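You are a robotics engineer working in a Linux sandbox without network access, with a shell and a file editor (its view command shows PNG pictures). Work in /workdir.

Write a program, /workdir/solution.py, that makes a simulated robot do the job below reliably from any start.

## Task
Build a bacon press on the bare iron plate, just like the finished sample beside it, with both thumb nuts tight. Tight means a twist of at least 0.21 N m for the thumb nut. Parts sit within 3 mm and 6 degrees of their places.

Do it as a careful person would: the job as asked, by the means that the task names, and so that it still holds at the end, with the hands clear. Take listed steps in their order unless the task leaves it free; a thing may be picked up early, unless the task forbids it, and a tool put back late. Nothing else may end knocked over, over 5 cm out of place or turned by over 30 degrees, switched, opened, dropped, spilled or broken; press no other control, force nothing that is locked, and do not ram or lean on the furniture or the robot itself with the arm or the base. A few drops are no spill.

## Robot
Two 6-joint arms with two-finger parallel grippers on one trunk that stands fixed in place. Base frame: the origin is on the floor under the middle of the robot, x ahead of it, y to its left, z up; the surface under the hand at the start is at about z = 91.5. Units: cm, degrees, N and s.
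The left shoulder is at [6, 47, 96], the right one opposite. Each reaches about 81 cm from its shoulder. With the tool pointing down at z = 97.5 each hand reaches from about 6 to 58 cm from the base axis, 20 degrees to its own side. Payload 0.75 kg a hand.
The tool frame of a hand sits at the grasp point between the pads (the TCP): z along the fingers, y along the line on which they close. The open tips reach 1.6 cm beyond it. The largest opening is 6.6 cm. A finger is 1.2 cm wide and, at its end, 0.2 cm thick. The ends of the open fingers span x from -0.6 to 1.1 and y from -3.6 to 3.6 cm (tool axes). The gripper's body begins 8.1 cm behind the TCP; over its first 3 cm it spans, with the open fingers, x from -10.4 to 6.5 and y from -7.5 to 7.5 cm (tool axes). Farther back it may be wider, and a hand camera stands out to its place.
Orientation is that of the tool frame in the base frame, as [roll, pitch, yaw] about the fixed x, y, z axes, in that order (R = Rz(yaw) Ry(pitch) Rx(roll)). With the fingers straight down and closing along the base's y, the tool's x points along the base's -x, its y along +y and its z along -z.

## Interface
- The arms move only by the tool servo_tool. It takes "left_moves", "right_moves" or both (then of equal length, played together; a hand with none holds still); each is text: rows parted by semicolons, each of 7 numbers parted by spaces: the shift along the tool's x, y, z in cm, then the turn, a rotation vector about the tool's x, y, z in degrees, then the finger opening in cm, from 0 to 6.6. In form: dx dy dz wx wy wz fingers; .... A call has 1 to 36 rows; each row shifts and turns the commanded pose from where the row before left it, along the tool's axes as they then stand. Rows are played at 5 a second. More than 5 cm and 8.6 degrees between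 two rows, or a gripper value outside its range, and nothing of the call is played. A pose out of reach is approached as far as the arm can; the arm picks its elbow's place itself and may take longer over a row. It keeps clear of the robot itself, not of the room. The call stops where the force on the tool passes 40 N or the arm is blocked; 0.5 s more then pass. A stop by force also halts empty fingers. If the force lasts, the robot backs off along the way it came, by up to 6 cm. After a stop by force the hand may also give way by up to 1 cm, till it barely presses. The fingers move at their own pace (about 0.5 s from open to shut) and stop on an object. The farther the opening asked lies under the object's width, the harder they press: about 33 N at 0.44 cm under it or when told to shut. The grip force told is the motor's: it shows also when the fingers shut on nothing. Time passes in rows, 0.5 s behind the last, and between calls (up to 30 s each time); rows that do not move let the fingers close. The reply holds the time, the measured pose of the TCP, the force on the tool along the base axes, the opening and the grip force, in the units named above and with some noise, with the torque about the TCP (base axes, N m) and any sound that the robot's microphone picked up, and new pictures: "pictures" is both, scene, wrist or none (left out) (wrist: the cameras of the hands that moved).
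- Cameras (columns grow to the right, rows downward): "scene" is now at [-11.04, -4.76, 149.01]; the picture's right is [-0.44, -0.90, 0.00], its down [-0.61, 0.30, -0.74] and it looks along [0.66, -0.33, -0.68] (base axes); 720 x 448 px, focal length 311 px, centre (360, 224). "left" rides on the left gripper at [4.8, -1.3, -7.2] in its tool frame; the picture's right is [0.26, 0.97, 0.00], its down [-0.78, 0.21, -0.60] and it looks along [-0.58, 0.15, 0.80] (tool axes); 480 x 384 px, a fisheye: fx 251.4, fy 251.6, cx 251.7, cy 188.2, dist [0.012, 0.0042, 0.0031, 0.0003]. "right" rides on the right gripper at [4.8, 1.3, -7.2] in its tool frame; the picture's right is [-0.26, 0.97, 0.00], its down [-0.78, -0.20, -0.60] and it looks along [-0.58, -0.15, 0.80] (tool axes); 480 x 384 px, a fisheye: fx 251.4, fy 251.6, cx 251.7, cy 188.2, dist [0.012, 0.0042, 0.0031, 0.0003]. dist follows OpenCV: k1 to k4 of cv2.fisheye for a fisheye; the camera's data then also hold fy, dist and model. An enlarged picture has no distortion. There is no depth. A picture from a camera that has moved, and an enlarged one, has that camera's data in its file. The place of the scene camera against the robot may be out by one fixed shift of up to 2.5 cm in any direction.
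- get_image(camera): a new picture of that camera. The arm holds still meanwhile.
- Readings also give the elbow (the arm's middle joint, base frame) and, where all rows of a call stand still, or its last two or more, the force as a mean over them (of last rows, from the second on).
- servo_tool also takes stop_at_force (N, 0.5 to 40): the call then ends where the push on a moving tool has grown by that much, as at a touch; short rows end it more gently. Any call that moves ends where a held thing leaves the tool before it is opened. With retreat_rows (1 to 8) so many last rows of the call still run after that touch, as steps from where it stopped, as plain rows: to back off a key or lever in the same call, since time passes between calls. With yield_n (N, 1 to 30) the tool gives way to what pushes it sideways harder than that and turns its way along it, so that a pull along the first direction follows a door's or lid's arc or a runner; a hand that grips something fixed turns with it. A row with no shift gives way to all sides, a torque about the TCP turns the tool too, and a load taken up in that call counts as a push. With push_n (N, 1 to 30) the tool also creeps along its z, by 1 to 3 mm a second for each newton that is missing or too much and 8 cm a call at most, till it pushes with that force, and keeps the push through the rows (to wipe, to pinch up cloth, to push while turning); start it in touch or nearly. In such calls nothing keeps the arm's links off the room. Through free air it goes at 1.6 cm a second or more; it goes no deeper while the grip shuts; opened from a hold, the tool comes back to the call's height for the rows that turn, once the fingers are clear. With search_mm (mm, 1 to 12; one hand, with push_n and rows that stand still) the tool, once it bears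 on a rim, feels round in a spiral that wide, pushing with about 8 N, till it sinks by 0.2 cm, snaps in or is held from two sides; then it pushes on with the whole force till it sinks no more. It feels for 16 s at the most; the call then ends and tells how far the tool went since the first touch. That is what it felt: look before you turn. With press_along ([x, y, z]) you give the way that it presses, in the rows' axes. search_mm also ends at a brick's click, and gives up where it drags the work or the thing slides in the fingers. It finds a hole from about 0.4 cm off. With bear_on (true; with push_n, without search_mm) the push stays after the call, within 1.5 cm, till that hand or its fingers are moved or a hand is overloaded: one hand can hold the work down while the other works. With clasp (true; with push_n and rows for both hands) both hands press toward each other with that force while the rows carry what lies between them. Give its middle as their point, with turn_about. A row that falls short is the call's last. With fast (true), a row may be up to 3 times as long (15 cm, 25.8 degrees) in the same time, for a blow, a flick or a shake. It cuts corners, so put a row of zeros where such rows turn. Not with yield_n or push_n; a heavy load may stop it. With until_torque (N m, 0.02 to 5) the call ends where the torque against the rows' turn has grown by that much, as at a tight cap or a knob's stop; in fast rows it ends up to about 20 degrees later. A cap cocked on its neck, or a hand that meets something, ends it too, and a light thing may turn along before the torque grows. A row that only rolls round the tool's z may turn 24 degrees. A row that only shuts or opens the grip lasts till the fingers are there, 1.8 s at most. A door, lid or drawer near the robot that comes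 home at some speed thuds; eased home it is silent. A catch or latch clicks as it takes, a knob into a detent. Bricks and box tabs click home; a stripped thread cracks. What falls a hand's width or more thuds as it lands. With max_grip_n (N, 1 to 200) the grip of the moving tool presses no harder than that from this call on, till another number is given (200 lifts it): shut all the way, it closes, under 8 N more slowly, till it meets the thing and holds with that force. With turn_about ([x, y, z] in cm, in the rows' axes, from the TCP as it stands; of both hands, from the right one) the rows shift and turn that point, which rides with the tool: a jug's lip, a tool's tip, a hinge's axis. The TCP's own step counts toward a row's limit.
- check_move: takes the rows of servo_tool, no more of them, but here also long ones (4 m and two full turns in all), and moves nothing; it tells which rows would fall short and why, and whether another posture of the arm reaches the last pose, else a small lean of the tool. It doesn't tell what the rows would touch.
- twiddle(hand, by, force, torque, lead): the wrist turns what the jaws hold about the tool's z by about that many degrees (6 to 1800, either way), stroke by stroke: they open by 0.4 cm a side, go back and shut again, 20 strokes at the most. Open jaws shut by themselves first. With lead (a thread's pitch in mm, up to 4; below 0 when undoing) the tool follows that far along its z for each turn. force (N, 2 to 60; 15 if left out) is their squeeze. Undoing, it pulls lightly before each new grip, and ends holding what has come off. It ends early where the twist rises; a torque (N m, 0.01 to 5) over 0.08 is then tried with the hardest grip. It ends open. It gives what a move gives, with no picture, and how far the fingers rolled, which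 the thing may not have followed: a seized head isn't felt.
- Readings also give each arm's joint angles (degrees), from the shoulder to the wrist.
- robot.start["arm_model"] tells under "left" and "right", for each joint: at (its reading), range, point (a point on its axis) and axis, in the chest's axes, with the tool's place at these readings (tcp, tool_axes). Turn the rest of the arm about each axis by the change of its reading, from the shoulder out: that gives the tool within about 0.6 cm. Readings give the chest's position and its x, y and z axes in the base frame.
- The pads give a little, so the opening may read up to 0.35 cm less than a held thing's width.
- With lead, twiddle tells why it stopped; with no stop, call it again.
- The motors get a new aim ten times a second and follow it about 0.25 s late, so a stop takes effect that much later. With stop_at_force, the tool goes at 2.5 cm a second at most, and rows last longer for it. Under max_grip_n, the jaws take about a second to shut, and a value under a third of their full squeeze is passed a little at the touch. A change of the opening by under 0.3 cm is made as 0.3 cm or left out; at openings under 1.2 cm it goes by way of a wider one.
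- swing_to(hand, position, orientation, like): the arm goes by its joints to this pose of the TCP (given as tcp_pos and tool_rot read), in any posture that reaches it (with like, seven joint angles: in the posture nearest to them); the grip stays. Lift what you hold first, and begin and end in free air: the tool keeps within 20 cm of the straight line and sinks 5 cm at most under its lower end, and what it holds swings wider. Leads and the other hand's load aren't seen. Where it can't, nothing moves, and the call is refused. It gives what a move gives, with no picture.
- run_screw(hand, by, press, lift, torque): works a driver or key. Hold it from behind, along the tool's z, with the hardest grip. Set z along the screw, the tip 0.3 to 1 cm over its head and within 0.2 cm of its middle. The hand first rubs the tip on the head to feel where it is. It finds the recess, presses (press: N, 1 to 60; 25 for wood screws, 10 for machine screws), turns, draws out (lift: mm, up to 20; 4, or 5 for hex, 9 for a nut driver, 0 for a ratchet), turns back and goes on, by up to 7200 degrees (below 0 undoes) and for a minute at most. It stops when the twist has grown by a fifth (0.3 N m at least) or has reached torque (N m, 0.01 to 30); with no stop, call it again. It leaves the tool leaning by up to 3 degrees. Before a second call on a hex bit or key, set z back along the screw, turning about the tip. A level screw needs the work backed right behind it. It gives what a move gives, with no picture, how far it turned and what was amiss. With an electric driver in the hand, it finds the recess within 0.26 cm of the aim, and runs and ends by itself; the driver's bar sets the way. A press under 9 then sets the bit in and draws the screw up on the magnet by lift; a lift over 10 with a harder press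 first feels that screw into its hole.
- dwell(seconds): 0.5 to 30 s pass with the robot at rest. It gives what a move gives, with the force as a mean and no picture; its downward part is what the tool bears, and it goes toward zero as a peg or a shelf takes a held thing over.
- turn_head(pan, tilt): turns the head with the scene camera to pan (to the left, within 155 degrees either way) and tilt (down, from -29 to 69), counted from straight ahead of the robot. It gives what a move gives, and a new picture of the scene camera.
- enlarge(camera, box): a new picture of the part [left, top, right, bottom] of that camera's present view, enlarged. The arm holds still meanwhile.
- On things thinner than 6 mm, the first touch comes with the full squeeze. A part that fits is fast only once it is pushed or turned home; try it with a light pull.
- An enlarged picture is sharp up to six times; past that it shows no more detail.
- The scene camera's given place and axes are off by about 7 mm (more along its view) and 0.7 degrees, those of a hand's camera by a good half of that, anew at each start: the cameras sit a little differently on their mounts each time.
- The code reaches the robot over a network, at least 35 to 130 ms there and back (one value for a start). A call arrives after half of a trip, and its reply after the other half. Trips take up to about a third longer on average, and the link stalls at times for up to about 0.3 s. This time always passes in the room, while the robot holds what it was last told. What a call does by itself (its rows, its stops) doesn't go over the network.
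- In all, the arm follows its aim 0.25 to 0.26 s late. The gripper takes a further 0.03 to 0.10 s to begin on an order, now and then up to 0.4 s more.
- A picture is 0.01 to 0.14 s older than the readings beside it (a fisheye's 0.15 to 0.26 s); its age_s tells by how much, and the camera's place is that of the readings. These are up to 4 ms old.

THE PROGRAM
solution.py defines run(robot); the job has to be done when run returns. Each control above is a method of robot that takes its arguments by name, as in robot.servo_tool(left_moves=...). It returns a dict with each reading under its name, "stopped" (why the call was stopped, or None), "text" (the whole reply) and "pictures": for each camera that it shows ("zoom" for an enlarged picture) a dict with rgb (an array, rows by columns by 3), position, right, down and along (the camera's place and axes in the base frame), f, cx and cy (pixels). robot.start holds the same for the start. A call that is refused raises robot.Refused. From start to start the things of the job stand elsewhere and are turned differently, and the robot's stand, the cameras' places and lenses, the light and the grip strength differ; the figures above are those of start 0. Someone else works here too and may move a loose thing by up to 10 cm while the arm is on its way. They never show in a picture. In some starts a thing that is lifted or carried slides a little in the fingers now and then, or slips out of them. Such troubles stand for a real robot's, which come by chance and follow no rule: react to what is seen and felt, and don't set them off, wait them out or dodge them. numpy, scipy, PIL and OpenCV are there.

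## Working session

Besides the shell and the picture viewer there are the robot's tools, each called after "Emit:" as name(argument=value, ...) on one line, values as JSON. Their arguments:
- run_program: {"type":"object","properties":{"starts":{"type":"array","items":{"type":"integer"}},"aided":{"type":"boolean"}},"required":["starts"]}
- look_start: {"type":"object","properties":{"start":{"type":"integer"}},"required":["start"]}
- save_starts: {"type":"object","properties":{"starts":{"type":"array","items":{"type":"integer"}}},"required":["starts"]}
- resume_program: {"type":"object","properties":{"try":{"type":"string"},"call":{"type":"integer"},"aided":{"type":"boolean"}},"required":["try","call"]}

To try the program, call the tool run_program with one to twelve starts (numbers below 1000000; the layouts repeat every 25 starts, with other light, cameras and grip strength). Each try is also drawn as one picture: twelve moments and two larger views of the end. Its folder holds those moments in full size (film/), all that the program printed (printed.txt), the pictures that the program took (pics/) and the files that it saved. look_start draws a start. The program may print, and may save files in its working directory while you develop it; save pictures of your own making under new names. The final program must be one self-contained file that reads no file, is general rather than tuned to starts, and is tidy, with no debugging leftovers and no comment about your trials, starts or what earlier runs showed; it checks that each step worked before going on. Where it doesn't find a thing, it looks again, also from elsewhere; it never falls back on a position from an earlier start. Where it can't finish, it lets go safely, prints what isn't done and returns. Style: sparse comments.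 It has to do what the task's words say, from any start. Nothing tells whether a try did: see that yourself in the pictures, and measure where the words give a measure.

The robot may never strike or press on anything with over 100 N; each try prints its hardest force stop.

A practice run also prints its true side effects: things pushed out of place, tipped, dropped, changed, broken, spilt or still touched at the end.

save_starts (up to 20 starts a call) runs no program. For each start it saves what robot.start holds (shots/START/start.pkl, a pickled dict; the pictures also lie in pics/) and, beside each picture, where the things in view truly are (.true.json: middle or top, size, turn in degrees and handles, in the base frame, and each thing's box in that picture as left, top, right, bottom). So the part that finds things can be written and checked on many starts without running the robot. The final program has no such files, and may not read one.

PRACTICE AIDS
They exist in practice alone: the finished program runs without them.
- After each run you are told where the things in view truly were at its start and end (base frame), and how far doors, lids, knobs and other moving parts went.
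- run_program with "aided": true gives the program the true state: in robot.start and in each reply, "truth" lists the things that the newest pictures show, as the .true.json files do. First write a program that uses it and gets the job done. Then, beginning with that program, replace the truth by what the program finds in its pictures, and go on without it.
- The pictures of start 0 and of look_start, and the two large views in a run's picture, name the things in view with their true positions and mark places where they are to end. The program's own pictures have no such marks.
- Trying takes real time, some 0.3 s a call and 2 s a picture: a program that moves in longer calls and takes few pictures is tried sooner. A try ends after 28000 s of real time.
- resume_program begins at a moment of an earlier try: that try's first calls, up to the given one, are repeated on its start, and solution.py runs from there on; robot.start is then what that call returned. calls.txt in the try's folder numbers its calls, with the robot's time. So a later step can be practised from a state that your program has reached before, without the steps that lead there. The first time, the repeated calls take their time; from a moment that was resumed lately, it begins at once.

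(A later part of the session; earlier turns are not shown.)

```bash
cd /workdir && cat src/f_watch.py
```

```text
# ---------------------------------------------------------------- keeping track of things

# The stack as on the sample, from below: part, place along the plate, height of its underside.
STEPS = [('weight', 0, 1.2), ('spacer', -STUD_X, 2.4), ('spacer', STUD_X, 2.4), ('shield', 0, 5.1),
         ('ferrule', -STUD_X, 6.1), ('ferrule', STUD_X, 6.1), ('grip', 0, 7.7),
         ('nut', -STUD_X, 9.7), ('nut', STUD_X, 9.7)]
ASKEW = np.array([0, 0, 0.25, 4 * DEG, 4 * DEG, 0])  # more doubt about a propped part


def doubt(T, across, along, turn):
    """The covariance that remains for a pose T in a camera, however well its edges fit."""
    ray = T[:3, :3].T @ T[:3, 3] / np.linalg.norm(T[:3, 3])
    floor = np.diag([across ** 2] * 3 + [(turn * DEG) ** 2] * 3)
    floor[:3, :3] += along ** 2 * np.outer(ray, ray)
    return floor


class Watcher:
    """Knows where things are, from the head camera and the hand cameras."""

    def __init__(self, robot):
        self.robot, self.belief = robot, Belief()
        self.arms = self.right, self.left = [Arm(robot, side, self.belief) for side in ('right', 'left')]
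        self.things = [Thing(self.belief, kind) for kind in ['plate', 'sample'] + [row[0] for row in STEPS]]
        self.plate, self.sample = self.things[:2]
        self.mounted, self.fixed = [], [self.plate]
        self.tips = {x: Thing(self.belief, 'tip') for x in (-STUD_X, STUD_X)}
        for x, tip in self.tips.items():
            tip.put(pose((x, 0, STUD_TOP - tip.shape.height)), np.zeros(6), self.plate)
        picture = robot.turn_head(pan=-10, tilt=45)['pictures']['scene']
        self.head, self.told_head, self.overview = View(picture), camera_pose(picture), None
        self.belief.reset('scene', self.told_head, [1.6] * 3 + [0.7 * DEG] * 3)

    def standing(self, *apart):
        return [thing for thing in self.things if thing.known and thing.carrier not in self.arms and thing not in apart]

    def loose(self):
        return self.standing(self.plate, self.sample, *self.mounted)

    def stack_height(self):
        return max([SLAB] + [row[2] + SHAPES[row[0]].height for row in STEPS[:len(self.mounted)]])

    def survey(self):
        """Looks over the whole work area with the head camera."""
        X = apply(inv(self.told_head), lattice((*WORK_LOW + 2, TABLE), (*WORK_HIGH - 2, TABLE + 2), 200))
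        low, high = (X[:, :2] / X[:, 2:]).min(0), (X[:, :2] / X[:, 2:]).max(0)
        half, tiles = 0.4 * self.head.size / self.head.size[0], []
        for middle in lattice((low + half) / half, (high - half) / half, 1.85) * half:
            U = np.clip(self.head.centre + self.head.f * middle, self.head.f * half, self.head.size - self.head.f * half)
            box = [int(v) for v in np.r_[U - self.head.f * half, U + self.head.f * half]]
            tiles.append(self.robot.enlarge(camera='scene', box=box)['pictures']['zoom'])
        self.overview = Overview(stitched(tiles, 900, low, high), lambda values=None: (values or self.belief.value)['scene'])
        self.search(self.overview, [t for t in self.things if not (t.known and (t.carrier or propped(t.locate())))])

    def scan(self, arm, thing):
        """Searches a hand camera's whole view for a thing: on the table, then on the plate and the bars on it."""
        tile, eye = arm.picture((90, 50, 410, 306)), arm.camera()[:3, 3]
        corners = View(tile).rays([(0, 0), tile['rgb'].shape[1::-1]])[:, :2]
        view = Overview(stitched([tile], 15 * (eye[2] - TABLE), *corners), arm.camera)
        near = self.plate.known and thing.doubtful and np.linalg.norm(self.plate.xy - eye[:2]) < 20
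        floors = [floor for floor in [self.plate] + self.mounted if near and not floor.shape.small]
        for k, level in enumerate([0] + [floor.top for floor in floors]):
            view.claimed = view.cover(self.finger_solids(arm), 5)
            for other in self.standing(*floors[:k]):
                view.claim(other.shape, other.locate())
            if not thing.known:
                self.search(view, [thing], TABLE + level)

    def search(self, view, things, level=TABLE):
        """Finds things again where they were, or else anywhere in the view."""
        shapes, missing = {**SHAPES, 'plate': plate(self.stack_height())}, list(things)

        def accept(thing, found):
            thing.kind = found.kind
            thing.put(found.place, on_top(10, 30))
            self.belief.update(lambda values: inv(view.camera(values)) @ thing.locate(values), found,
                               doubt(found.T, 0.15, 1.0, 1.0))
            view.claim(shapes[thing.kind], thing.locate())
            missing.remove(thing)

        for thing in sorted((t for t in things if t.known), key=lambda t: t.xy[0]):
            found = view.fit(thing.kind, shapes[thing.kind], thing.locate(), on_top(0.4, 2))
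            if found.merit > 0.38:
                accept(thing, found)
        for thing in [t for t in missing if not t.shape.small]:
            found = max((view.find_long(kind, shapes[kind], level) for kind in thing.kinds), key=lambda fit: fit.merit)
            if thing.known and found.place[:3, 0] @ thing.locate()[:3, 0] < 0:
                found = view.fit(found.kind, shapes[found.kind], found.place @ HALF_TURN, on_top(0.4, 2))
            if found.merit > 0.38:
                accept(thing, found)
        for _ in range(2):
            kinds = sorted({kind for thing in missing if thing.shape.small for kind in thing.kinds})
            for found in view.find_small(kinds, level) if kinds else []:
                alike = [thing for thing in missing if found.kind in thing.kinds]
                if alike:
                    accept(min(alike, key=lambda t: np.linalg.norm(t.xy - found.place[:2, 3]) if t.known else 0), found)

    def lose(self, thing):
        thing.known, thing.doubtful, thing.carrier = False, True, None
        self.mounted = [part for part in self.mounted if part is not thing]

    def finger_solids(self, arm):
        return [apply(inv(self.belief.value[arm.mount]), finger_solid(sign, arm.width)) for sign in (-1, 1)]

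    def screen(self, arm, view, thing, margin=0.0143):
        """A test for which points of a thing the hand or other things hide from the hand camera."""
        camera, others = arm.camera(), self.standing(thing, thing.carrier)
        solids = self.finger_solids(arm)
        if arm.held not in (None, thing):
            solids.append(apply(inv(camera) @ arm.held.locate(), arm.held.shape.blocks[0].solid))
        mask = view.cover(solids, int(view.f * margin))

        def hidden(X, pixels):
            shares = np.maximum(1 - np.arange(0.5, 14, 0.5) / np.linalg.norm(X, axis=1, keepdims=True), 0)
            rays = apply(camera, X[:, None] * shares[..., None])
            return np.any([mask[pixels]] + [other.distance(rays).min(1) < 0.1 for other in others], axis=0)
        return hidden

    def expect(self, arm, thing):
        def model(values):
            return inv(arm.camera(values)) @ thing.locate(values)
        T, J = self.belief.predict(model)
        return model, T, 1.5 ** 2 * J @ self.belief.P @ J.T

    def sight(self, arm, view, thing, least=0.4):
        """Fits a thing in a hand camera's view, and takes that in if the fit is good. Returns its score then."""
        model, T, cov = self.expect(arm, thing)
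        distance = np.linalg.norm(T[:3, 3])
        floor = doubt(T, 0.003 * distance, 0.04 * distance / min(thing.shape.length, 6), 2.0 if thing.shape.small else 0.3)
        found = Sighting(view, thing.shape, T, cov + floor, self.screen(arm, view, thing))
        good = found.score > (least - 0.07 * (thing.kind != thing.name) if found.seen > 0.17 else 0.8)
        if good:
            self.belief.update(model, found, floor)
        return found.score * good

    def picture_of(self, arm, thing):
        """The hand camera's view, enlarged round the thing if that is small."""
        if not thing.shape.small:
            return View(arm.picture())
        _, T, cov = self.expect(arm, thing)
        U = arm.lens.pixels(apply(T, thing.shape.blocks[0].solid))
        margin = 8 + 2.5 * arm.lens.f * np.sqrt(np.trace(cov[:3, :3])) / np.linalg.norm(T[:3, 3])
        half = np.clip(np.ptp(U, axis=0).max() / 2 + margin, 90 if thing.name == 'nut' else 50, 130)
        middle = np.clip(U.mean(0), half, arm.lens.size - half)
        return View(arm.picture(np.r_[middle - half, middle + half]))

    def look(self, arm, thing):
        """Takes a picture of a thing and tells whether it is where it should be."""
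        return self.sight(arm, self.picture_of(arm, thing), thing)

    def restings(self, part, shape, W):
        """Poses in which a shape can rest at the place W on the table: there, or on ever higher things."""
        half = np.array([shape.length, shape.width, 0]) / 2
        X = lattice(-half, half, 0.4)
        X = X[shape.blocks[0].distance(X) < 0.05]
        heights, poses = np.zeros(len(X)), [W]
        for other in sorted(self.standing(part, self.sample), key=lambda other: other.top):
            under = other.shape.blocks[0].distance(apply(inv(other.locate()) @ W, X) * [1, 1, 0]) < 0.5
            if under.any():
                heights[under] = other.top
                z, a, b = linprog([1, 0, 0], -np.c_[np.ones(len(X)), X[:, :2]], -heights, bounds=(None, None)).x
                poses += [W @ pose(z * UP, rot([b, -a, 0]))] * int(np.hypot(a, b) < 0.7)
        return poses

    def identify(self, arm, part):
        """Sees which way up a part lies and on what, and tells whether it is there at all."""
        view, camera = self.picture_of(arm, part), arm.camera()
        hidden = self.screen(arm, view, part)

        def fits(kind, xy, yaw):
            shape = SHAPES[kind]
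            for W in self.restings(part, shape, flat(xy, yaw)):
                T, sigma = inv(camera) @ W, on_top(0.8 if shape.small else 1.1, 0 if shape.round else 12)
                found = Sighting(view, shape, T, np.diag((sigma + ASKEW * propped(W)) ** 2) + doubt(T, 0.1, 0.3, 1.0), hidden)
                place = camera @ found.T
                place = place if propped(W) else flat(place[:2, 3], yaw_of(place))
                gap = min(other.distance(apply(place, shape.foot)).min() for other in self.standing(part))
                handicap = unlikely(kind) + 0.04 * propped(W) - 0.3 * min(0, gap + 0.4)
                yield handicap - found.score * min(1.0, found.seen / 0.5), kind, place

        yaws = bearings if part.shape.small else lambda kind: [yaw_of(part.locate())]
        firsts = [cheapest(fit for yaw in yaws(kind) for fit in fits(kind, part.xy, yaw)) for kind in part.kinds]
        _, part.kind, W = cheapest(firsts + [fit for _, kind, W in firsts for fit in fits(kind, W[:2, 3], yaw_of(W))])
        part.put(W, on_top(0.5, 4) + ASKEW * propped(W))
        return self.sight(arm, view, part)

    def in_sight(self, arm, thing):
        T = inv(arm.camera()) @ thing.locate()
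        return contour(arm.lens, thing.shape, T, self.screen(arm, arm.lens, thing))[3] > 0.6

    def viewpoints(self, arm, T, studs):
        """Poses beside T from which the hand camera would tell most about the tips of the studs, the best first."""
        q, views = arm.q, []
        for shift in lattice((-3, -9, 0), (6, 9, 0), 3):
            P = shifted(T, about_z(heading(T[:3, 0])) @ shift)
            if arm.reaches(P, 10, arm.laden) or not shift.any():
                arm.q = arm.joints_for(P)
                hidden = self.screen(arm, arm.lens, self.plate, 0.03)
                U, N, J, seen = contour(arm.lens, self.plate.shape, inv(arm.camera()) @ self.plate.locate(), hidden)
                A = np.einsum('ni,nij->nj', N, J)
                views.append((0.005 * np.linalg.norm(shift) + 3 * max(0, 0.21 - seen), P, 240 * A.T @ A / max(len(U), 60)))
        arm.q = q
        tips = np.vstack([np.c_[np.eye(3), -np.cross(np.eye(3), [x, 0, STUD_TOP])][:2] for x in studs])
        known = np.diag(np.array([0.5, 0.5, 0.3, 0.5 * DEG, 0.5 * DEG, 1 * DEG]) ** -2)
        while views:
            best = np.argmin([cost + np.sqrt(np.trace(tips @ np.linalg.inv(known + H) @ tips.T)) for cost, _, H in views])
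            _, P, H = views.pop(best)
            known = known + H
            yield P

    def look_around(self, arm):
        """Learns the arm's errors from all that its camera shows, and tells whether that was convincing.

        While the errors are large, a bar may be taken for its neighbour; so each is tried as the first."""
        view, eye, belief = View(arm.picture()), arm.camera()[:2, 3], self.belief
        near = [thing for thing in self.standing(self.sample) if np.linalg.norm(thing.xy - eye) < 42 and not thing.doubtful]
        near.sort(key=lambda thing: (thing.shape.small, np.linalg.norm(thing.xy - eye)))

        def score(thing):
            middle = arm.lens.pixels(apply(inv(arm.camera()), thing.locate()[:3, 3]))
            return view.inside(middle, 35) and self.sight(arm, view, thing, 0.5)

        outcomes = [(0.62, belief.value, belief.P)]
        for first in (thing for thing in near if not thing.shape.small):
            _, belief.value, belief.P = outcomes[0]
            total = score(first)
            total += sum(score(thing) for thing in near if total and thing is not first)
            outcomes.append((total, belief.value, belief.P))
        total, belief.value, belief.P = max(outcomes, key=lambda outcome: outcome[0])
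        return total > outcomes[0][0]

    def look_at_fingers(self, arm):
        def model(values):
            return inv(values[arm.mount])
        T, J = self.belief.predict(model)
        found = Sighting(View(arm.picture()), finger_edges(arm.width), T, 1.5 ** 2 * J @ self.belief.P @ J.T)
        if found.score > 0.55:
            self.belief.update(model, found, doubt(T, 0.05, 0.12, 0.6))
        return found.score > 0.55
```

```bash
cd /workdir && cat src/g_plan.py
```

```text
# ---------------------------------------------------------------- planning

# Height of the finger tips over a part's underside, and how far up the pads its middle lies.
HOLDS = {'weight': (0.25, 0.45), 'shield': (0.2, 0.4), 'grip': (0.45, 0.6), 'spacer': (1.2, 0.8),
         'ferrule': (0.4, 0.6), 'nut': (0.5, 0.5), 'plate': (1.2, 0.8),
         'lying spacer': (0.25, 0.5), 'lying ferrule': (0.3, 0.5), 'lying nut': (0.5, 0.55),
         'upturned nut': (0.2, 0.4), 'lying grip': (1.2, 0.6), 'lying weight': (3.4, 0.7), 'lying shield': (2.0, 0.6)}
# Turning a toppled part over: what it becomes, the hand's lean as it takes it, and its lean and tilt as it lets go.
RIGHTING = {'lying spacer': ('spacer', 50, -36, 0), 'lying ferrule': ('ferrule', 42, -28, 0),
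            'lying nut': ('nut', 45, -30, 0), 'upturned nut': ('lying nut', 50, -38, 0),
            'lying grip': ('grip', 0, 0, 44), 'lying weight': ('weight', 0, 0, 30), 'lying shield': ('shield', 0, 0, 33)}
LEANS = np.array([0, 15, -15, 30, 45]) * DEG
TILTS = {'weight': [5], 'shield': [6], 'grip': [15, 27]}
CARRY, HOVER, CRUISE = 2.4, STUD_TOP + 1.3, 17.0
STATION = 33.0, 47.5  # distances from the shoulder at which a stud can be worked on from straight above

Grasp = namedtuple('Grasp', 'cost arm yaw lean tilt')


def holding(kind, W, yaw, lean, tilt=0.0):
    """The tool's pose when it holds a part that stands at W."""
    tip, depth = HOLDS[kind]
    R, pad = facing(yaw, lean, tilt), 0.1 if kind == 'nut' and not lean else 0.35
    rise = tip + depth * np.cos(lean) + 0.55 * abs(np.sin(lean)) + 0.45 * SHAPES[kind].width * abs(np.sin(tilt))
    return pose(W[:3, 3], rot(np.cross(UP, W[:3, 2]))) @ pose(UP * rise - R @ [pad, 0, FINGER_TIP - depth], R)


def eased(W):
    """The pose at which clearances are judged for a part at W: if it is propped, the hand may graze its prop."""
    return shifted(W, 0.8 * propped(W) * UP)


def backed(T, kind):
    return T @ pose((0, 0, -9 if kind == 'plate' else -SHAPES[kind].height - 2.2))


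def opening_for(kind):
    return 4.0 if kind == 'plate' else min(6.6, SHAPES[kind].width + 1.6)


def line(A, B, count):
    return [A @ step(between(A, B) * t) for t in np.linspace(0, 1, count)]


class Planner(Watcher):
    """Chooses grasps, free places and the plate's way, by reach and by clearance."""

    def room(self, poses, opening, load=None, apart=()):
        """The least gap between things and the hand, or a load given as points in the tool frame."""
        cloud = np.vstack([GRIPPER_BODY, finger_cloud(opening)] + ([] if load is None else [load]))
        X = np.array([apply(T, cloud) for T in poses])
        bulk = np.broadcast_to(0.6 * (np.arange(len(cloud)) < len(GRIPPER_BODY)), X.shape[:2])
        low = X[..., 2] < TABLE + 15
        gaps = [thing.distance(X[low]) - bulk[low] for thing in self.standing(*apart)]
        return min(np.min(gaps, initial=3.0), X[bulk > 0][:, 2].min() - TABLE - 0.6)

    def descent(self, arm, T, laden=False):
        return [arm.locate(q=q) for q in arm.pace(arm.joints_for(arm.raised(T, CRUISE, laden)), arm.joints_for(T), 2.0)]

    def low_way(self, arm, goal):
        """Joint positions that carry the held part to the goal just clear of things, so that it cannot fall far."""
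        load = apply(self.belief.value[arm.held], np.vstack([arm.held.shape.foot, arm.held.shape.blocks[0].solid]))
        poses = [arm.locate(q=q) for q in [arm.q] + arm.pace(arm.q, arm.joints_for(goal), 2.0)]
        lows = [shifted(T, (TABLE + CARRY - apply(T, load)[:, 2].min()) * UP) for T in poses]
        levels = np.array([next((level for level in np.arange(T[2, 3] - TABLE, CRUISE)
                                 if self.room([arm.raised(T, level)], arm.width, load) > 1.7), CRUISE) for T in lows])
        apart = np.abs(np.subtract.outer(*[np.arange(len(poses))] * 2))
        ends = [T[2, 3] - TABLE - 3.5 * apart[i] for i, T in ((0, poses[0]), (-1, goal))]
        levels = np.max([*ends, *(levels[:, None] - 3.5 * np.maximum(apart - 1, 0))], axis=0)
        return [arm.joints_for(arm.raised(T, level)) for T, level in zip(lows, levels)]

    def high_way(self, arm, goal, stride):
        start, end = (arm.joints_for(arm.raised(T, CRUISE)) for T in (arm.locate(), goal))
        return [start] + [arm.joints_for(arm.raised(arm.locate(q=q), CRUISE)) for q in arm.pace(start, end, stride)]

    def haul(self, arm, weight, W, T):
        """(clearance, pose) for sliding the weight between T and a place where the arm is strong enough to bear it."""
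        inward, ways = arm.joints_for(T)[0] + np.pi, []
        lengthwise = wrap(yaw_of(W) - inward, np.pi)
        for turn in np.clip(lengthwise, -1, 1) * np.array([0, 0.5, 1]):
            ends = (shifted(T, np.r_[d * unit(inward + turn), 0]) for d in np.arange(0, 20, 0.25))
            end = next((end for end in ends if arm.leverage(end) < LEVERAGE), None)
            if end is None or not arm.reaches(end):
                continue
            if np.allclose(end, T) or self.overview.on_table((W + end - T)[None, :3, 3] - [1.5, 0, 0]).all():
                load = apply(inv(T) @ W, weight.shape.foot)
                ways.append((self.room(line(T, end, 6) + self.descent(arm, end, True), weight.shape.width, load, [weight]), end))
        return max(ways, key=lambda way: min(way[0], 1.5), default=(-1.0, T))

    def room_to_grip(self, arm, thing, W, yaw, lean, tilt):
        """The clearance for the open hand to get round a thing at W; negative if that cannot be done."""
        apart = () if thing is self.plate else (thing,)
        T = holding(thing.kind, eased(W) if apart else W, yaw, lean, tilt)
        back = backed(T, thing.kind)
        if not (arm.reaches(T, 5, thing.name == 'weight') and arm.reaches(back, 5)):
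            return -1.0
        return self.room(line(T, back, 5) + self.descent(arm, back), opening_for(thing.kind), apart=apart)

    def room_to_hold(self, arm, thing, W, *angles):
        """The same for also coming or going with it."""
        gap = self.room_to_grip(arm, thing, W, *angles)
        if gap < 0 or thing is self.plate:
            return gap
        slack, W = 0.8 * propped(W), eased(W)
        T = holding(thing.kind, W, *angles)
        if thing.name == 'weight':
            return min(gap, slack + self.haul(arm, thing, W, T)[0])
        load = apply(inv(T) @ W, thing.shape.foot)
        return min(gap, slack + self.room(self.descent(arm, T), thing.shape.width, load, [thing]))

    def room_to_right(self, arm, part, W, yaw, lean, tilt):
        """The end that points away from the hand is turned down; of a nut, that has to be the collar."""
        wrong = part.kind == 'lying nut' and np.cos(yaw - yaw_of(W)) < 0
        return -1.0 if wrong else self.room_to_hold(arm, part, W, yaw, lean, tilt)

    def grasp(self, arm, thing, W, lean, tilt=0.0, clearance=None):
        """The grasp at this lean with much clearance and little roll, or None."""
        outward, options = arm.outward(W[:2, 3]), []
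        turns = np.arange(-150, 151, 15) * DEG
        if not thing.shape.round and thing is not self.plate:
            turns = wrap(yaw_of(W) - outward + np.array([0, np.pi]))
        for turn in sorted(turns, key=abs):
            angles = outward + turn, lean, -tilt if turn > 0 else tilt
            gap = (clearance or self.room_to_hold)(arm, thing, W, *angles)
            if gap > 0.25:
                cost = 2 * max(0, 1.5 - gap) + 0.3 * abs(turn) + 5 * abs(lean) + 3 * bool(tilt) + 6 * abs(tilt)
                if thing.name == 'weight':
                    cost += 0.15 * max(0, arm.leverage(holding(thing.kind, W, *angles)) - LEVERAGE)
                options.append(Grasp(cost, arm, *angles))
            if gap > 1.5:
                break
        return cheapest(options)

    def righting_grasp(self, arm, part, W):
        return self.grasp(arm, part, W, RIGHTING[part.kind][1] * DEG, clearance=self.room_to_right)

    def on_stud(self, x, height):
        return self.plate.locate() @ pose((x, 0, height))

    def room_to_mount(self, arm, part, W, yaw, lean, tilt):
        heights = np.linspace(max(W[2, 3], TABLE + 3.4), TABLE + HOVER, 5)
        poses = [holding(part.kind, flat(W[:2, 3], z=z), yaw, lean, tilt) for z in heights]
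        reached = all(arm.reaches(T, 1, part.kind == 'weight') for T in poses)
        return self.room(poses, opening_for(part.kind), apart=[part] + self.mounted) if reached else -1.0

    def plan_mount(self, part, x, seat):
        """(cost, part, grasp, grasp on the stud) if the right arm can take the part and mount it in one go."""
        plans = []
        for lean in LEANS[:1 if part.kind == 'nut' else 3]:
            take = self.grasp(self.right, part, part.locate(), lean)
            leave = take and self.grasp(self.right, part, self.on_stud(x, seat), lean, clearance=self.room_to_mount)
            plans.append(leave and (take.cost + leave.cost, part, take, leave))
        return cheapest(plans)

    def spots(self, part, lane):
        """Free places on the table as (cost, pose); the cheap ones are in easy reach of the right arm."""
        grid, spots = lattice(WORK_LOW, WORK_HIGH - [9, 0], 2.0), []
        far = self.right.radius(grid)
        away = np.linalg.norm(grid - part.xy, axis=1)
        cost = 0.5 * np.maximum(far - 49, 0) + np.maximum(36 - far, 0) + 0.08 * away
        cost += 0.2 * np.clip(grid[:, 1] + 32, 0, 20)
        origins = np.c_[grid, np.full(len(grid), TABLE)][:, None]
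        for yaw in [0] if part.shape.round else np.arange(0, 180, 22.5) * DEG:
            X = origins + part.shape.foot @ about_z(yaw).T
            gaps = [thing.distance(X) - 1.5 * (thing.shape.width > 9) for thing in self.standing(part)]
            gaps += [self.plate.shape.blocks[0].distance(apply(inv(P), X)) - 2 for P in lane]
            gap = np.min(gaps, axis=(0, 2))
            free = (gap > 1.8) & (away > 3) & self.overview.on_table(X - [2, 0, 0]).all(1)
            free &= self.overview.at(self.overview.bare, X).mean(1) > 0.8
            spots += [(cost[i] + 1.5 * max(0, 4.5 - gap[i]), flat(grid[i], yaw)) for i in np.nonzero(free)[0]]
        return sorted(spots, key=lambda spot: spot[0])

    def later_cost(self, part, W):
        """What it will cost the right arm to fetch the part from W."""
        if part.kind in RIGHTING:
            grasps = [self.righting_grasp(self.right, part, T) for T in (W, W @ HALF_TURN)]
            return max(grasp.cost if grasp else 20.0 for grasp in grasps)
        for k, lean in enumerate(LEANS):
            grasp = self.grasp(self.right, part, W, lean)
            if grasp:
                return grasp.cost + 3 * (k > (0 if part.kind == 'nut' else 2))
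        return 20.0

    def plan_spot(self, arm, part, spots, lean, tilt=0.0):
        """(cost, pose, grasp) of the best of the spots at which the arm can leave the part, or None."""
        best, tries = None, 200 if part.kind in RIGHTING else 25
        for cost, W in spots:
            if best and (cost + 5 * abs(lean) + 1 > best[0] or tries < 0):
                break
            leave = arm.radius(W[:2, 3]) < 58 + 22 * abs(lean) and self.grasp(arm, part, W, lean, tilt)
            if leave:
                best, tries = cheapest([best, (cost + leave.cost + self.later_cost(part, W), W, leave)]), tries - 1
        return best

    def takes(self, part):
        """The ways in which either hand can take a part from where it is."""
        for arm in self.arms:
            for lean in LEANS:
                grasps = (self.grasp(arm, part, part.locate(), lean, tilt * DEG) for tilt in [0] + TILTS.get(part.kind, []))
                yield from islice(filter(None, grasps), 1)

    def shut_in(self, parts, thing, T):
        """Those of the parts that no hand could take if the thing were at T."""
        values = self.belief.value
        present, values[thing] = values[thing], T
        parts = [part for part in parts if not any(self.takes(part))]
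        values[thing] = present
        return parts

    def plan_relay(self, part, lane):
        """(cost, grasp, spot, grasp there) for moving a part to a better place, or None."""
        spots, plans = self.spots(part, lane), []
        for take in self.takes(part):
            best = cheapest(plans)
            if spots and not (best and best[0] < take.cost + spots[0][0] + 5 * abs(take.lean) + 1):
                leave = self.plan_spot(take.arm, part, spots, take.lean)
                plans.append(leave and (take.cost + leave[0], take, *leave[1:]))
        return cheapest(plans)

    def plan_righting(self, part, lane):
        """The same for turning a toppled part over on the way."""
        takes = [take for arm in self.arms for take in [self.righting_grasp(arm, part, part.locate())] if take]
        toppled_kind, (part.kind, _, lean, tilt) = part.kind, RIGHTING[part.kind]
        spots = self.spots(part, lane)
        leaves = [self.plan_spot(take.arm, part, spots, lean * DEG, tilt * DEG) for take in takes]
        part.kind = toppled_kind
        return cheapest(leave and (take.cost + leave[0], take, *leave[1:]) for take, leave in zip(takes, leaves))

    def outlets(self, part):
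        """(cost, shift) for sliding a bar away from the studs and other things."""
        W = part.locate()
        others = self.standing(part, self.plate if propped(W) else None)
        feet, shifts = apply(W, part.shape.foot), lattice((-20, -20, 0), (20, 20, 0), 2.0)
        posts = np.vstack([self.on_stud(x, 0)[:3, 3] for x in (-STUD_X, STUD_X)] + [
            apply(other.locate(), other.shape.foot) for other in others if TABLE + other.top > feet[:, 2].max() + 0.5])
        ends = (feet + shifts[:, None]) * [1, 1, 0] + TABLE * UP
        gap = np.min([other.distance(ends) for other in others], axis=(0, 2), initial=9)
        gap = np.minimum(gap, np.linalg.norm(ends[:, -1:] - posts, axis=2).min(1) - 2.5)
        length = np.linalg.norm(shifts, axis=1)
        cost = 0.2 * length + 0.3 * np.maximum(self.right.radius(ends[:, -1]) - 48, 0) + np.maximum(5 - gap, 0)
        free = (gap > 2.5) & (length > 3) & self.overview.on_table(ends[:, -1] - [3, 0, 0])
        for i in sorted(np.nonzero(free)[0], key=cost.item):
            passing = posts - np.linspace(0, 1, 30)[:, None, None] * shifts[i]
            gaps = part.shape.blocks[0].distance(apply(inv(W), passing) * [1, 1, 0])
            if np.all(gaps.min(0) > np.minimum(0.7, gaps[0] - 0.15)):
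                rest = self.restings(part, part.shape, flat(ends[i, -1], yaw_of(W)))[-1]
                yield cost[i] + 5 * len(self.shut_in([part], part, rest)), shifts[i]

    def plan_drag(self, part):
        """(cost, grasp, its place along the bar, shift) for drawing a hemmed-in bar out by one end, or None."""
        outlets, plans = sorted(islice(self.outlets(part), 30), key=lambda outlet: outlet[0]), []
        for arm, lean, x in product(self.arms, LEANS, (-5.5, -3.0, 3.0, 5.5)):
            W = part.locate() @ pose((x, 0, 0))
            grasp = self.grasp(arm, part, W, lean, clearance=self.room_to_grip)
            for cost, shift in outlets if grasp else ():
                T = holding(part.kind, eased(W), *grasp[2:])
                if (self.room_to_grip(arm, part, shifted(W, shift), *grasp[2:]) > 0.25
                        and self.room(line(T, shifted(T, shift), 20), part.shape.width, apart=[part]) > 0.25):
                    plans.append((grasp.cost + cost, grasp, x, shift))
                    break
        return cheapest(plans)

    def off_station(self, P):
        """By how much the studs of the plate at P lie outside the station; negative inside."""
        far = self.right.radius(apply(P, [[-STUD_X, 0, 0], [STUD_X, 0, 0]]))
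        return max(STATION[0] - far.min(), far.max() - STATION[1])

    def sweep(self, x, shift):
        """Poses that the plate may take when it is pulled by a stud, keeping its bearing or trailing behind."""
        P, stud, poses = self.plate.locate(), self.on_stud(x, 0)[:3, 3], []
        slant = wrap(heading(P[:3, 3] - stud) - heading(-shift))
        for t in np.linspace(0, 1, int(np.linalg.norm(shift) / 3) + 2)[1:]:
            turn = 2 * np.arctan(np.tan(slant / 2) * np.exp(-t * np.linalg.norm(shift) / 12)) - slant
            poses += [pose(stud + t * shift, about_z(a)) @ pose(-stud) @ P for a in (0, turn)]
        return poses

    def lanes(self, studs, shunned):
        """Ways to pull the plate into the station and away from the shunned parts, the best first.

        Each is (stud, shift, swept poses, parts in the way)."""
        others, slab, lanes = self.standing(self.plate, *self.mounted), self.plate.shape.blocks[0], []
        feet = np.vstack([apply(thing.locate(), thing.shape.foot) for thing in others])
        owners = np.repeat(np.arange(len(others)), [len(thing.shape.foot) for thing in others])
        grid, avoided = lattice(WORK_LOW, WORK_HIGH, 1.5), np.array([others[i] in shunned for i in owners])
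        for goal in grid[np.abs(self.right.radius(grid) - np.mean(STATION)) < 6]:
            for x in studs:
                shift = np.r_[goal - self.on_stud(x, 0)[:2, 3], 0]
                poses = self.sweep(x, shift)
                rim = np.array([apply(P, self.plate.shape.foot) - [1.5, 0, 0] for P in poses[-2:]])
                off = max(0, *(self.off_station(P) + 1 for P in poses[-2:])) * (0.1 if shunned else 1)
                if off > 4 or np.linalg.norm(shift) < 1.5 or not self.overview.on_table(rim).all():
                    continue
                gaps = np.array([slab.distance(apply(inv(P), feet)) for P in poses])
                before = slab.distance(apply(inv(self.plate.locate()), feet))
                close = (gaps.min(0) < np.minimum(2.0, before - 0.3)) | (gaps[-2:].min(0) < np.minimum(3.0, before - 0.3))
                blocking = [others[i] for i in np.unique(owners[close])]
                if all(thing.kind != 'sample' for thing in blocking):
                    cost = np.linalg.norm(shift) + 7 * len(blocking) + 20 * off + 0.5 * max(0, poses[-1][1, 3] + 24)
                    cost += 5 * (7 - gaps[-2:, avoided].min(1, initial=7).mean())
                    lanes.append((cost, x, shift, poses, blocking))
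        return [lane[1:] for lane in sorted(lanes, key=lambda lane: lane[0])]

    def plan_pull(self, W, grasps, shift):
        """(cost, grasp, shift) for as much of the shift as one hold on the stud at W allows, or None."""
        shifts, plans = np.linspace(0, min(1, 18 / np.linalg.norm(shift)), 6)[1:, None] * shift, []
        for grasp in grasps:
            T = holding('plate', W, grasp.yaw, grasp.lean)
            done = np.cumprod([grasp.arm.reaches(P, 3) and grasp.arm.reaches(backed(P, 'plate'))
                               and self.room([P], 4.0, apart=[self.plate] + self.mounted) > 0.8
                               for P in (shifted(T, d) for d in shifts)]).sum()
            plans.append(done > 1 and (grasp.cost + 2 * (grasp.arm is self.left) - 2 * done, grasp, shifts[done - 1]))
        return cheapest(plans)
```

```bash
cd /workdir && cat src/h_build.py
```

```text
# ---------------------------------------------------------------- handling

IN_HAND = np.array([0.08, 0.08, 0.1, 1 * DEG, 1 * DEG, 1 * DEG])
SLIPPED = np.array([0.05, 0.05, 0.2, 2 * DEG, 2 * DEG, 0.5 * DEG])
SWUNG = np.array([0.05, 0.05, 0.1, 2 * DEG, 4.5 * DEG, 0.5 * DEG])


class Handler(Planner):
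    """Moves the arms about, and takes, leaves and pulls things."""

    @staticmethod
    def level(part):
        """The height of a part's underside over the table, at its higher hole."""
        return apply(part.locate(), np.outer([-1, 1], [STUD_X * (not part.shape.round), 0, 0]))[:, 2].max() - TABLE

    def travel(self, arm, goal):
        """Goes up, across and down, slowly at both ends."""
        stride = 2.5 if arm.held else 4.0
        low = arm.held and not arm.laden and all(thing.known for thing in self.things)
        way = self.low_way(arm, goal) if low else self.high_way(arm, goal, stride)
        path = [arm.q] + arm.pace(arm.q, way[0], stride) + way[1:] + arm.pace(way[-1], arm.joints_for(goal), stride)
        if len(path) > 1:
            first, last = ([a + (b - a) * share for share in (0.4, 0.12)] for a, b in (path[:2], path[:-3:-1]))
            arm.follow(first[::-1] + path[1:-1] + last + path[-1:], quick=True)

    def go_home(self, but=None):
        for arm in self.arms:
            if arm is not but and np.linalg.norm((arm.locate() - arm.home)[:3, 3]) > 7:
                self.travel(arm, arm.home)

    def overlook(self, arm, xy, turn=0, lean=0):
        """Points the hand camera at a spot from high up, from a side that is turned so far against the shoulder's."""
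        yaw, back = arm.outward(xy) + turn * DEG, np.clip(arm.radius(xy) - 20, 2, 13)
        T = arm.raised(pose((*xy - back * unit(yaw), TABLE), facing(yaw, lean * DEG)), CRUISE)
        self.travel(arm, pose(T[:3, 3], facing(heading(xy - T[:2, 3]), lean * DEG)))

    def calibrate(self, arm):
        """Measures the hand camera against the fingers, and the joints against the things on the table."""
        marks = [thing for thing in self.standing(self.sample, self.plate) if not thing.shape.small] or [self.plate]
        if not marks[0].known:
            raise Setback('the head camera shows too little')
        nearest, arm.opening = min(marks, key=lambda thing: arm.radius(thing.xy)), 3.0
        second, fingers_seen, views = self.plate if self.plate.known else nearest, False, 0
        for thing, turn, lean in ((nearest, 0, 0), (second, 0, 15), (nearest, 65, 0), (nearest, -65, 0)):
            self.overlook(arm, thing.xy, turn, lean)
            fingers_seen = fingers_seen or self.look_at_fingers(arm)
            views += self.look_around(arm)
        arm.calibrated = fingers_seen and views > 1
        if not arm.calibrated:
            arm.forget()
            raise Setback('the %s hand camera shows too little' % arm.side)

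    def ready(self, arm):
        """Whether a plan for the arm can go ahead; a first use is spent on calibration."""
        return arm.calibrated or self.calibrate(arm)

    def visit(self, xy, turn=0):
        """Brings the nearer hand's camera to bear on a spot. Returns that arm."""
        arm = min(self.arms, key=lambda arm: arm.radius(xy) + 15 * (arm is self.left))
        self.go_home(but=arm)
        self.ready(arm)
        arm.opening = 6.6
        self.overlook(arm, xy, turn)
        self.look_around(arm)
        return arm

    def examine(self, part):
        """Has a close look at a part that may have toppled."""
        if not any(self.identify(self.visit(part.xy, turn), part) for turn in (0, 60, -60)):
            self.lose(part)
            raise Setback('the %s cannot be made out' % part.name)
        part.doubtful = False

    def scout(self, thing):
        """Looks for a missing thing with the hand cameras: behind the tall things first, then all over the table."""
        views = [(tall.xy, turn) for tall in (self.plate, self.sample) if tall.known for turn in (-75, 75)]
        for xy, turn in views + [(xy, 0) for xy in lattice(WORK_LOW + 12, WORK_HIGH - 14, 27)]:
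            self.scan(self.visit(xy, turn), thing)
            if thing.known:
                break

    def look_twice(self, arm, thing):
        """Looks at a thing, once more with wider doubt if need be."""
        if self.look(arm, thing):
            return True
        self.belief.loosen(thing, on_top(0.5, 3))
        self.belief.loosen(arm.offsets, np.full(6, 0.3 * DEG))
        return self.look(arm, thing)

    def require(self, arm, thing):
        """Gives a thing up as moved if it is not seen where it was."""
        arm.misses = 0 if self.look_twice(arm, thing) else arm.misses + 1
        if arm.misses:
            if thing not in self.fixed:
                self.lose(thing)
            if arm.misses > 1 + (arm is self.right):
                arm.forget()
            raise Setback('the %s is not where it was' % thing.name)

    def close_on(self, thing, place, grasp):
        """Brings the fingers round a thing, whose grasped spot is place(), and shuts them."""
        _, arm, yaw, lean, tilt = grasp

        def aim():
            along = yaw + wrap(yaw_of(place()) - yaw, np.pi)
            return holding(thing.kind, place(), yaw if thing.shape.round or thing is self.plate else along, lean, tilt)

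        arm.opening = opening_for(thing.kind)
        self.travel(arm, backed(aim(), thing.kind))
        for _ in range(3):
            self.require(arm, thing)
            off = between(arm.locate(), backed(aim(), thing.kind))
            if np.linalg.norm(off[:2]) < 0.6 and np.linalg.norm(off[3:]) < 3 * DEG:
                break
            arm.slide(backed(aim(), thing.kind))
        arm.slide(aim() @ pose((0, 0, -0.9)))
        self.look(arm, thing)
        slack = 0.5 if thing is self.plate else 0.2
        if arm.settle(aim(), (0, 0, 1), 0.7 * slack, slack) > slack + 0.45:
            raise Setback('the fingers do not get down to the %s' % thing.name)
        self.shut(arm, thing)

    def shut(self, arm, thing):
        arm.grip(0.0)
        if abs(arm.width + 0.1 - (0.6 if thing is self.plate else thing.shape.width)) > 0.4:
            raise Setback('the fingers missed the %s' % thing.name)

    def take(self, part, grasp):
        part.doubtful = True
        self.close_on(part, part.locate, grasp)
        arm, T, W = grasp.arm, grasp.arm.locate(), part.locate()
        along = np.cross(T[:3, 1], W[:3, 2]) / np.linalg.norm(np.cross(T[:3, 1], W[:3, 2]))
        held = inv(T) @ pose(W[:3, 3], np.c_[along, T[:3, 1], np.cross(along, T[:3, 1])])
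        held[1, 3] = 0
        if (T @ held)[:3, 0] @ W[:3, 0] < 0:
            held = held @ HALF_TURN
        if part.name == 'weight' and arm.leverage(T) > LEVERAGE:
            arm.slide(self.haul(arm, part, W, T)[1], 0.5, learn=False)
        part.put(held, IN_HAND * (4 if grasp.tilt else 1), arm)
        arm.held, arm.origin = part, (W, grasp)
        self.load_changed(arm, part)
        arm.lift(3.0 if arm.laden else CARRY, 1.0)
        self.check_held(arm, exactly=False)
        part.doubtful = False

    def load_changed(self, arm, part):
        if part.name == 'weight':
            self.belief.loosen(arm.offsets, np.array([0, 0.4, 0.4, 0.2, 0.4, 0]) * DEG)

    def see_held(self, arm, pushed=False):
        """Measures how the part now sits between the fingers. Returns whether it could."""
        for sigma in (SWUNG if pushed and not arm.held.shape.round else SLIPPED, 4 * SLIPPED):
            self.belief.loosen(arm.held, sigma)
            if arm.holds and self.look(arm, arm.held):
                return True
        return False

    def check_held(self, arm, pushed=False, exactly=True):
        if not self.see_held(arm, pushed) and (exactly or not arm.holds):
            raise Setback('the %s has slipped' % arm.held.name)

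    def setting(self, part, W, yaw):
        """The tool's pose that puts the held part at W, with the hand turned near yaw."""
        tool = inv(self.belief.value[part])
        turn = wrap(yaw - heading(-(W @ tool)[:3, 0]))
        return W @ pose(R=about_z(turn if part.shape.round else np.pi * np.round(turn / np.pi))) @ tool

    def let_go(self, arm, T, sigma, carrier=None, shove=np.zeros(3)):
        part, arm.held = arm.held, None
        part.put(T, sigma, carrier)
        if shove.any():
            arm.slide(shifted(arm.locate(), shove), 0.5, learn=False)
        arm.grip(opening_for(part.kind))
        self.load_changed(arm, part)

    def put_down(self, W, grasp, righting=False):
        """Leaves the held part on the table: the same way up as it was, or else turned over."""
        arm, part = grasp.arm, grasp.arm.held
        T = holding(part.kind, W, grasp.yaw, grasp.lean)
        shove = (T - self.haul(arm, part, W, T)[1])[:3, 3] if arm.laden else np.zeros(3)

        def aim(gap):
            R = facing(grasp.yaw, grasp.lean, grasp.tilt) if righting else self.setting(part, W, grasp.yaw)[:3, :3]
            X = apply(pose(R=R) @ self.belief.value[part], np.vstack(part.shape.solids + part.shape.lines))
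            return pose(np.r_[W[:2, 3] - (X.min(0) + X.max(0))[:2] / 2, TABLE + gap - X[:, 2].min()] - shove, R)

        self.travel(arm, arm.raised(aim(0), 5.0))
        self.check_held(arm, exactly=False)
        arm.slide(aim(0.5), 1.0)
        arm.slide(aim(-0.15), 0.3, learn=False)
        self.let_go(arm, flat(W[:2, 3], grasp.yaw if righting else yaw_of(part.locate())), on_top(0.4, 3), shove=shove)
        arm.slide(backed(arm.locate(), part.kind))
        if righting:
            part.kind, part.doubtful = RIGHTING[part.kind][0], True
        else:
            self.require(arm, part)

    def relay(self, part, lane=()):
        """Moves a part to a better place, turning it over if it has toppled. Returns whether there was a way."""
        righting = part.kind in RIGHTING and self.plan_righting(part, lane)
        plan = righting or self.plan_relay(part, lane)
        if plan and self.ready(plan[1].arm):
            self.take(part, plan[1])
            self.put_down(*plan[2:], bool(righting))
        return bool(plan)

    def drag(self, part):
        """Draws a bar out of a tight place by one end. Returns whether there was a way."""
        plan = not part.shape.small and self.plan_drag(part)
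        if plan and self.ready(plan[1].arm):
            _, grasp, x, shift = plan
            arm, part.doubtful = grasp.arm, True
            self.close_on(part, lambda: part.locate() @ pose((x, 0, 0)), grasp)
            part.put(shifted(part.locate(), shift), on_top(1, 10))
            arm.slide(shifted(arm.locate(), shift), 0.6, learn=False)
            arm.grip(opening_for(part.kind))
            arm.slide(backed(arm.locate(), part.kind))
        return bool(plan)

    def set_aside(self, arm):
        plan = self.plan_spot(arm, arm.held, self.spots(arm.held, ()), arm.origin[1].lean)
        self.put_down(*plan[1:] if plan else arm.origin)

    def pull(self, x, grasp, shift):
        self.close_on(self.plate, lambda: self.on_stud(x, self.stack_height()), grasp)
        arm, T = grasp.arm, grasp.arm.locate()
        arm.slide(shifted(T, shift), 0.8, learn=False)
        self.plate.put(shifted(self.plate.locate(), (arm.locate() - T)[:3, 3] * [1, 1, 0]), on_top(1, 15))
        arm.grip(opening_for('plate'))
        for part in self.loose():
            if propped(part.locate()):
                self.lose(part)
        arm.slide(backed(arm.locate(), 'plate'))

    def shift_plate(self, shunned=()):
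        """One step toward having the plate where the right hand can work on it: clears its way, or pulls it.

        Returns whether there was a way."""
        studs = {x: self.on_stud(x, self.stack_height()) for x in (-STUD_X, STUD_X)}
        grasps = {x: [grasp for arm in self.arms for lean in LEANS for grasp in [self.grasp(arm, self.plate, W, lean)] if grasp]
                  for x, W in studs.items()}
        stuck = set()
        for x, shift, lane, blocking in self.lanes([x for x in studs if grasps[x]], shunned):
            for part in [] if stuck.issuperset(blocking) else sorted(blocking, key=lambda part: self.right.radius(part.xy)):
                if part not in stuck and self.relay(part, lane):
                    return True
                stuck.add(part)
            plan = not blocking and self.plan_pull(studs[x], grasps[x], shift)
            if plan:
                shut_in = self.shut_in(self.loose(), self.plate, lane[-1])
                if not any(self.relay(part, lane) for part in shut_in) and self.ready(plan[1].arm):
                    self.pull(x, *plan[1:])
                return True
        return False

    def recover(self):
        """Frees the hands after a setback, keeping hold of what they still carry."""
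        for arm in self.arms:
            if arm.held and not arm.holds:
                self.lose(arm.held)
                arm.held = None
            if arm.laden and arm.leverage(arm.locate()) > LEVERAGE + 5:
                sink = np.eye(6)[1] * self.level(arm.held) / arm.radius(arm.held.xy)
                arm.follow(arm.pace(arm.q, arm.q + sink, 0.5) or [arm.q], learn=False)
                self.let_go(arm, flat(arm.held.xy, yaw_of(arm.held.locate())), on_top(0.4, 3))
            if not arm.held and not arm.opening:
                arm.grip(min(6.6, arm.width + 1.6))
            if arm.locate()[2, 3] < TABLE + HOVER + 2:
                arm.lift(TABLE + HOVER + 3 - arm.locate()[2, 3])
```

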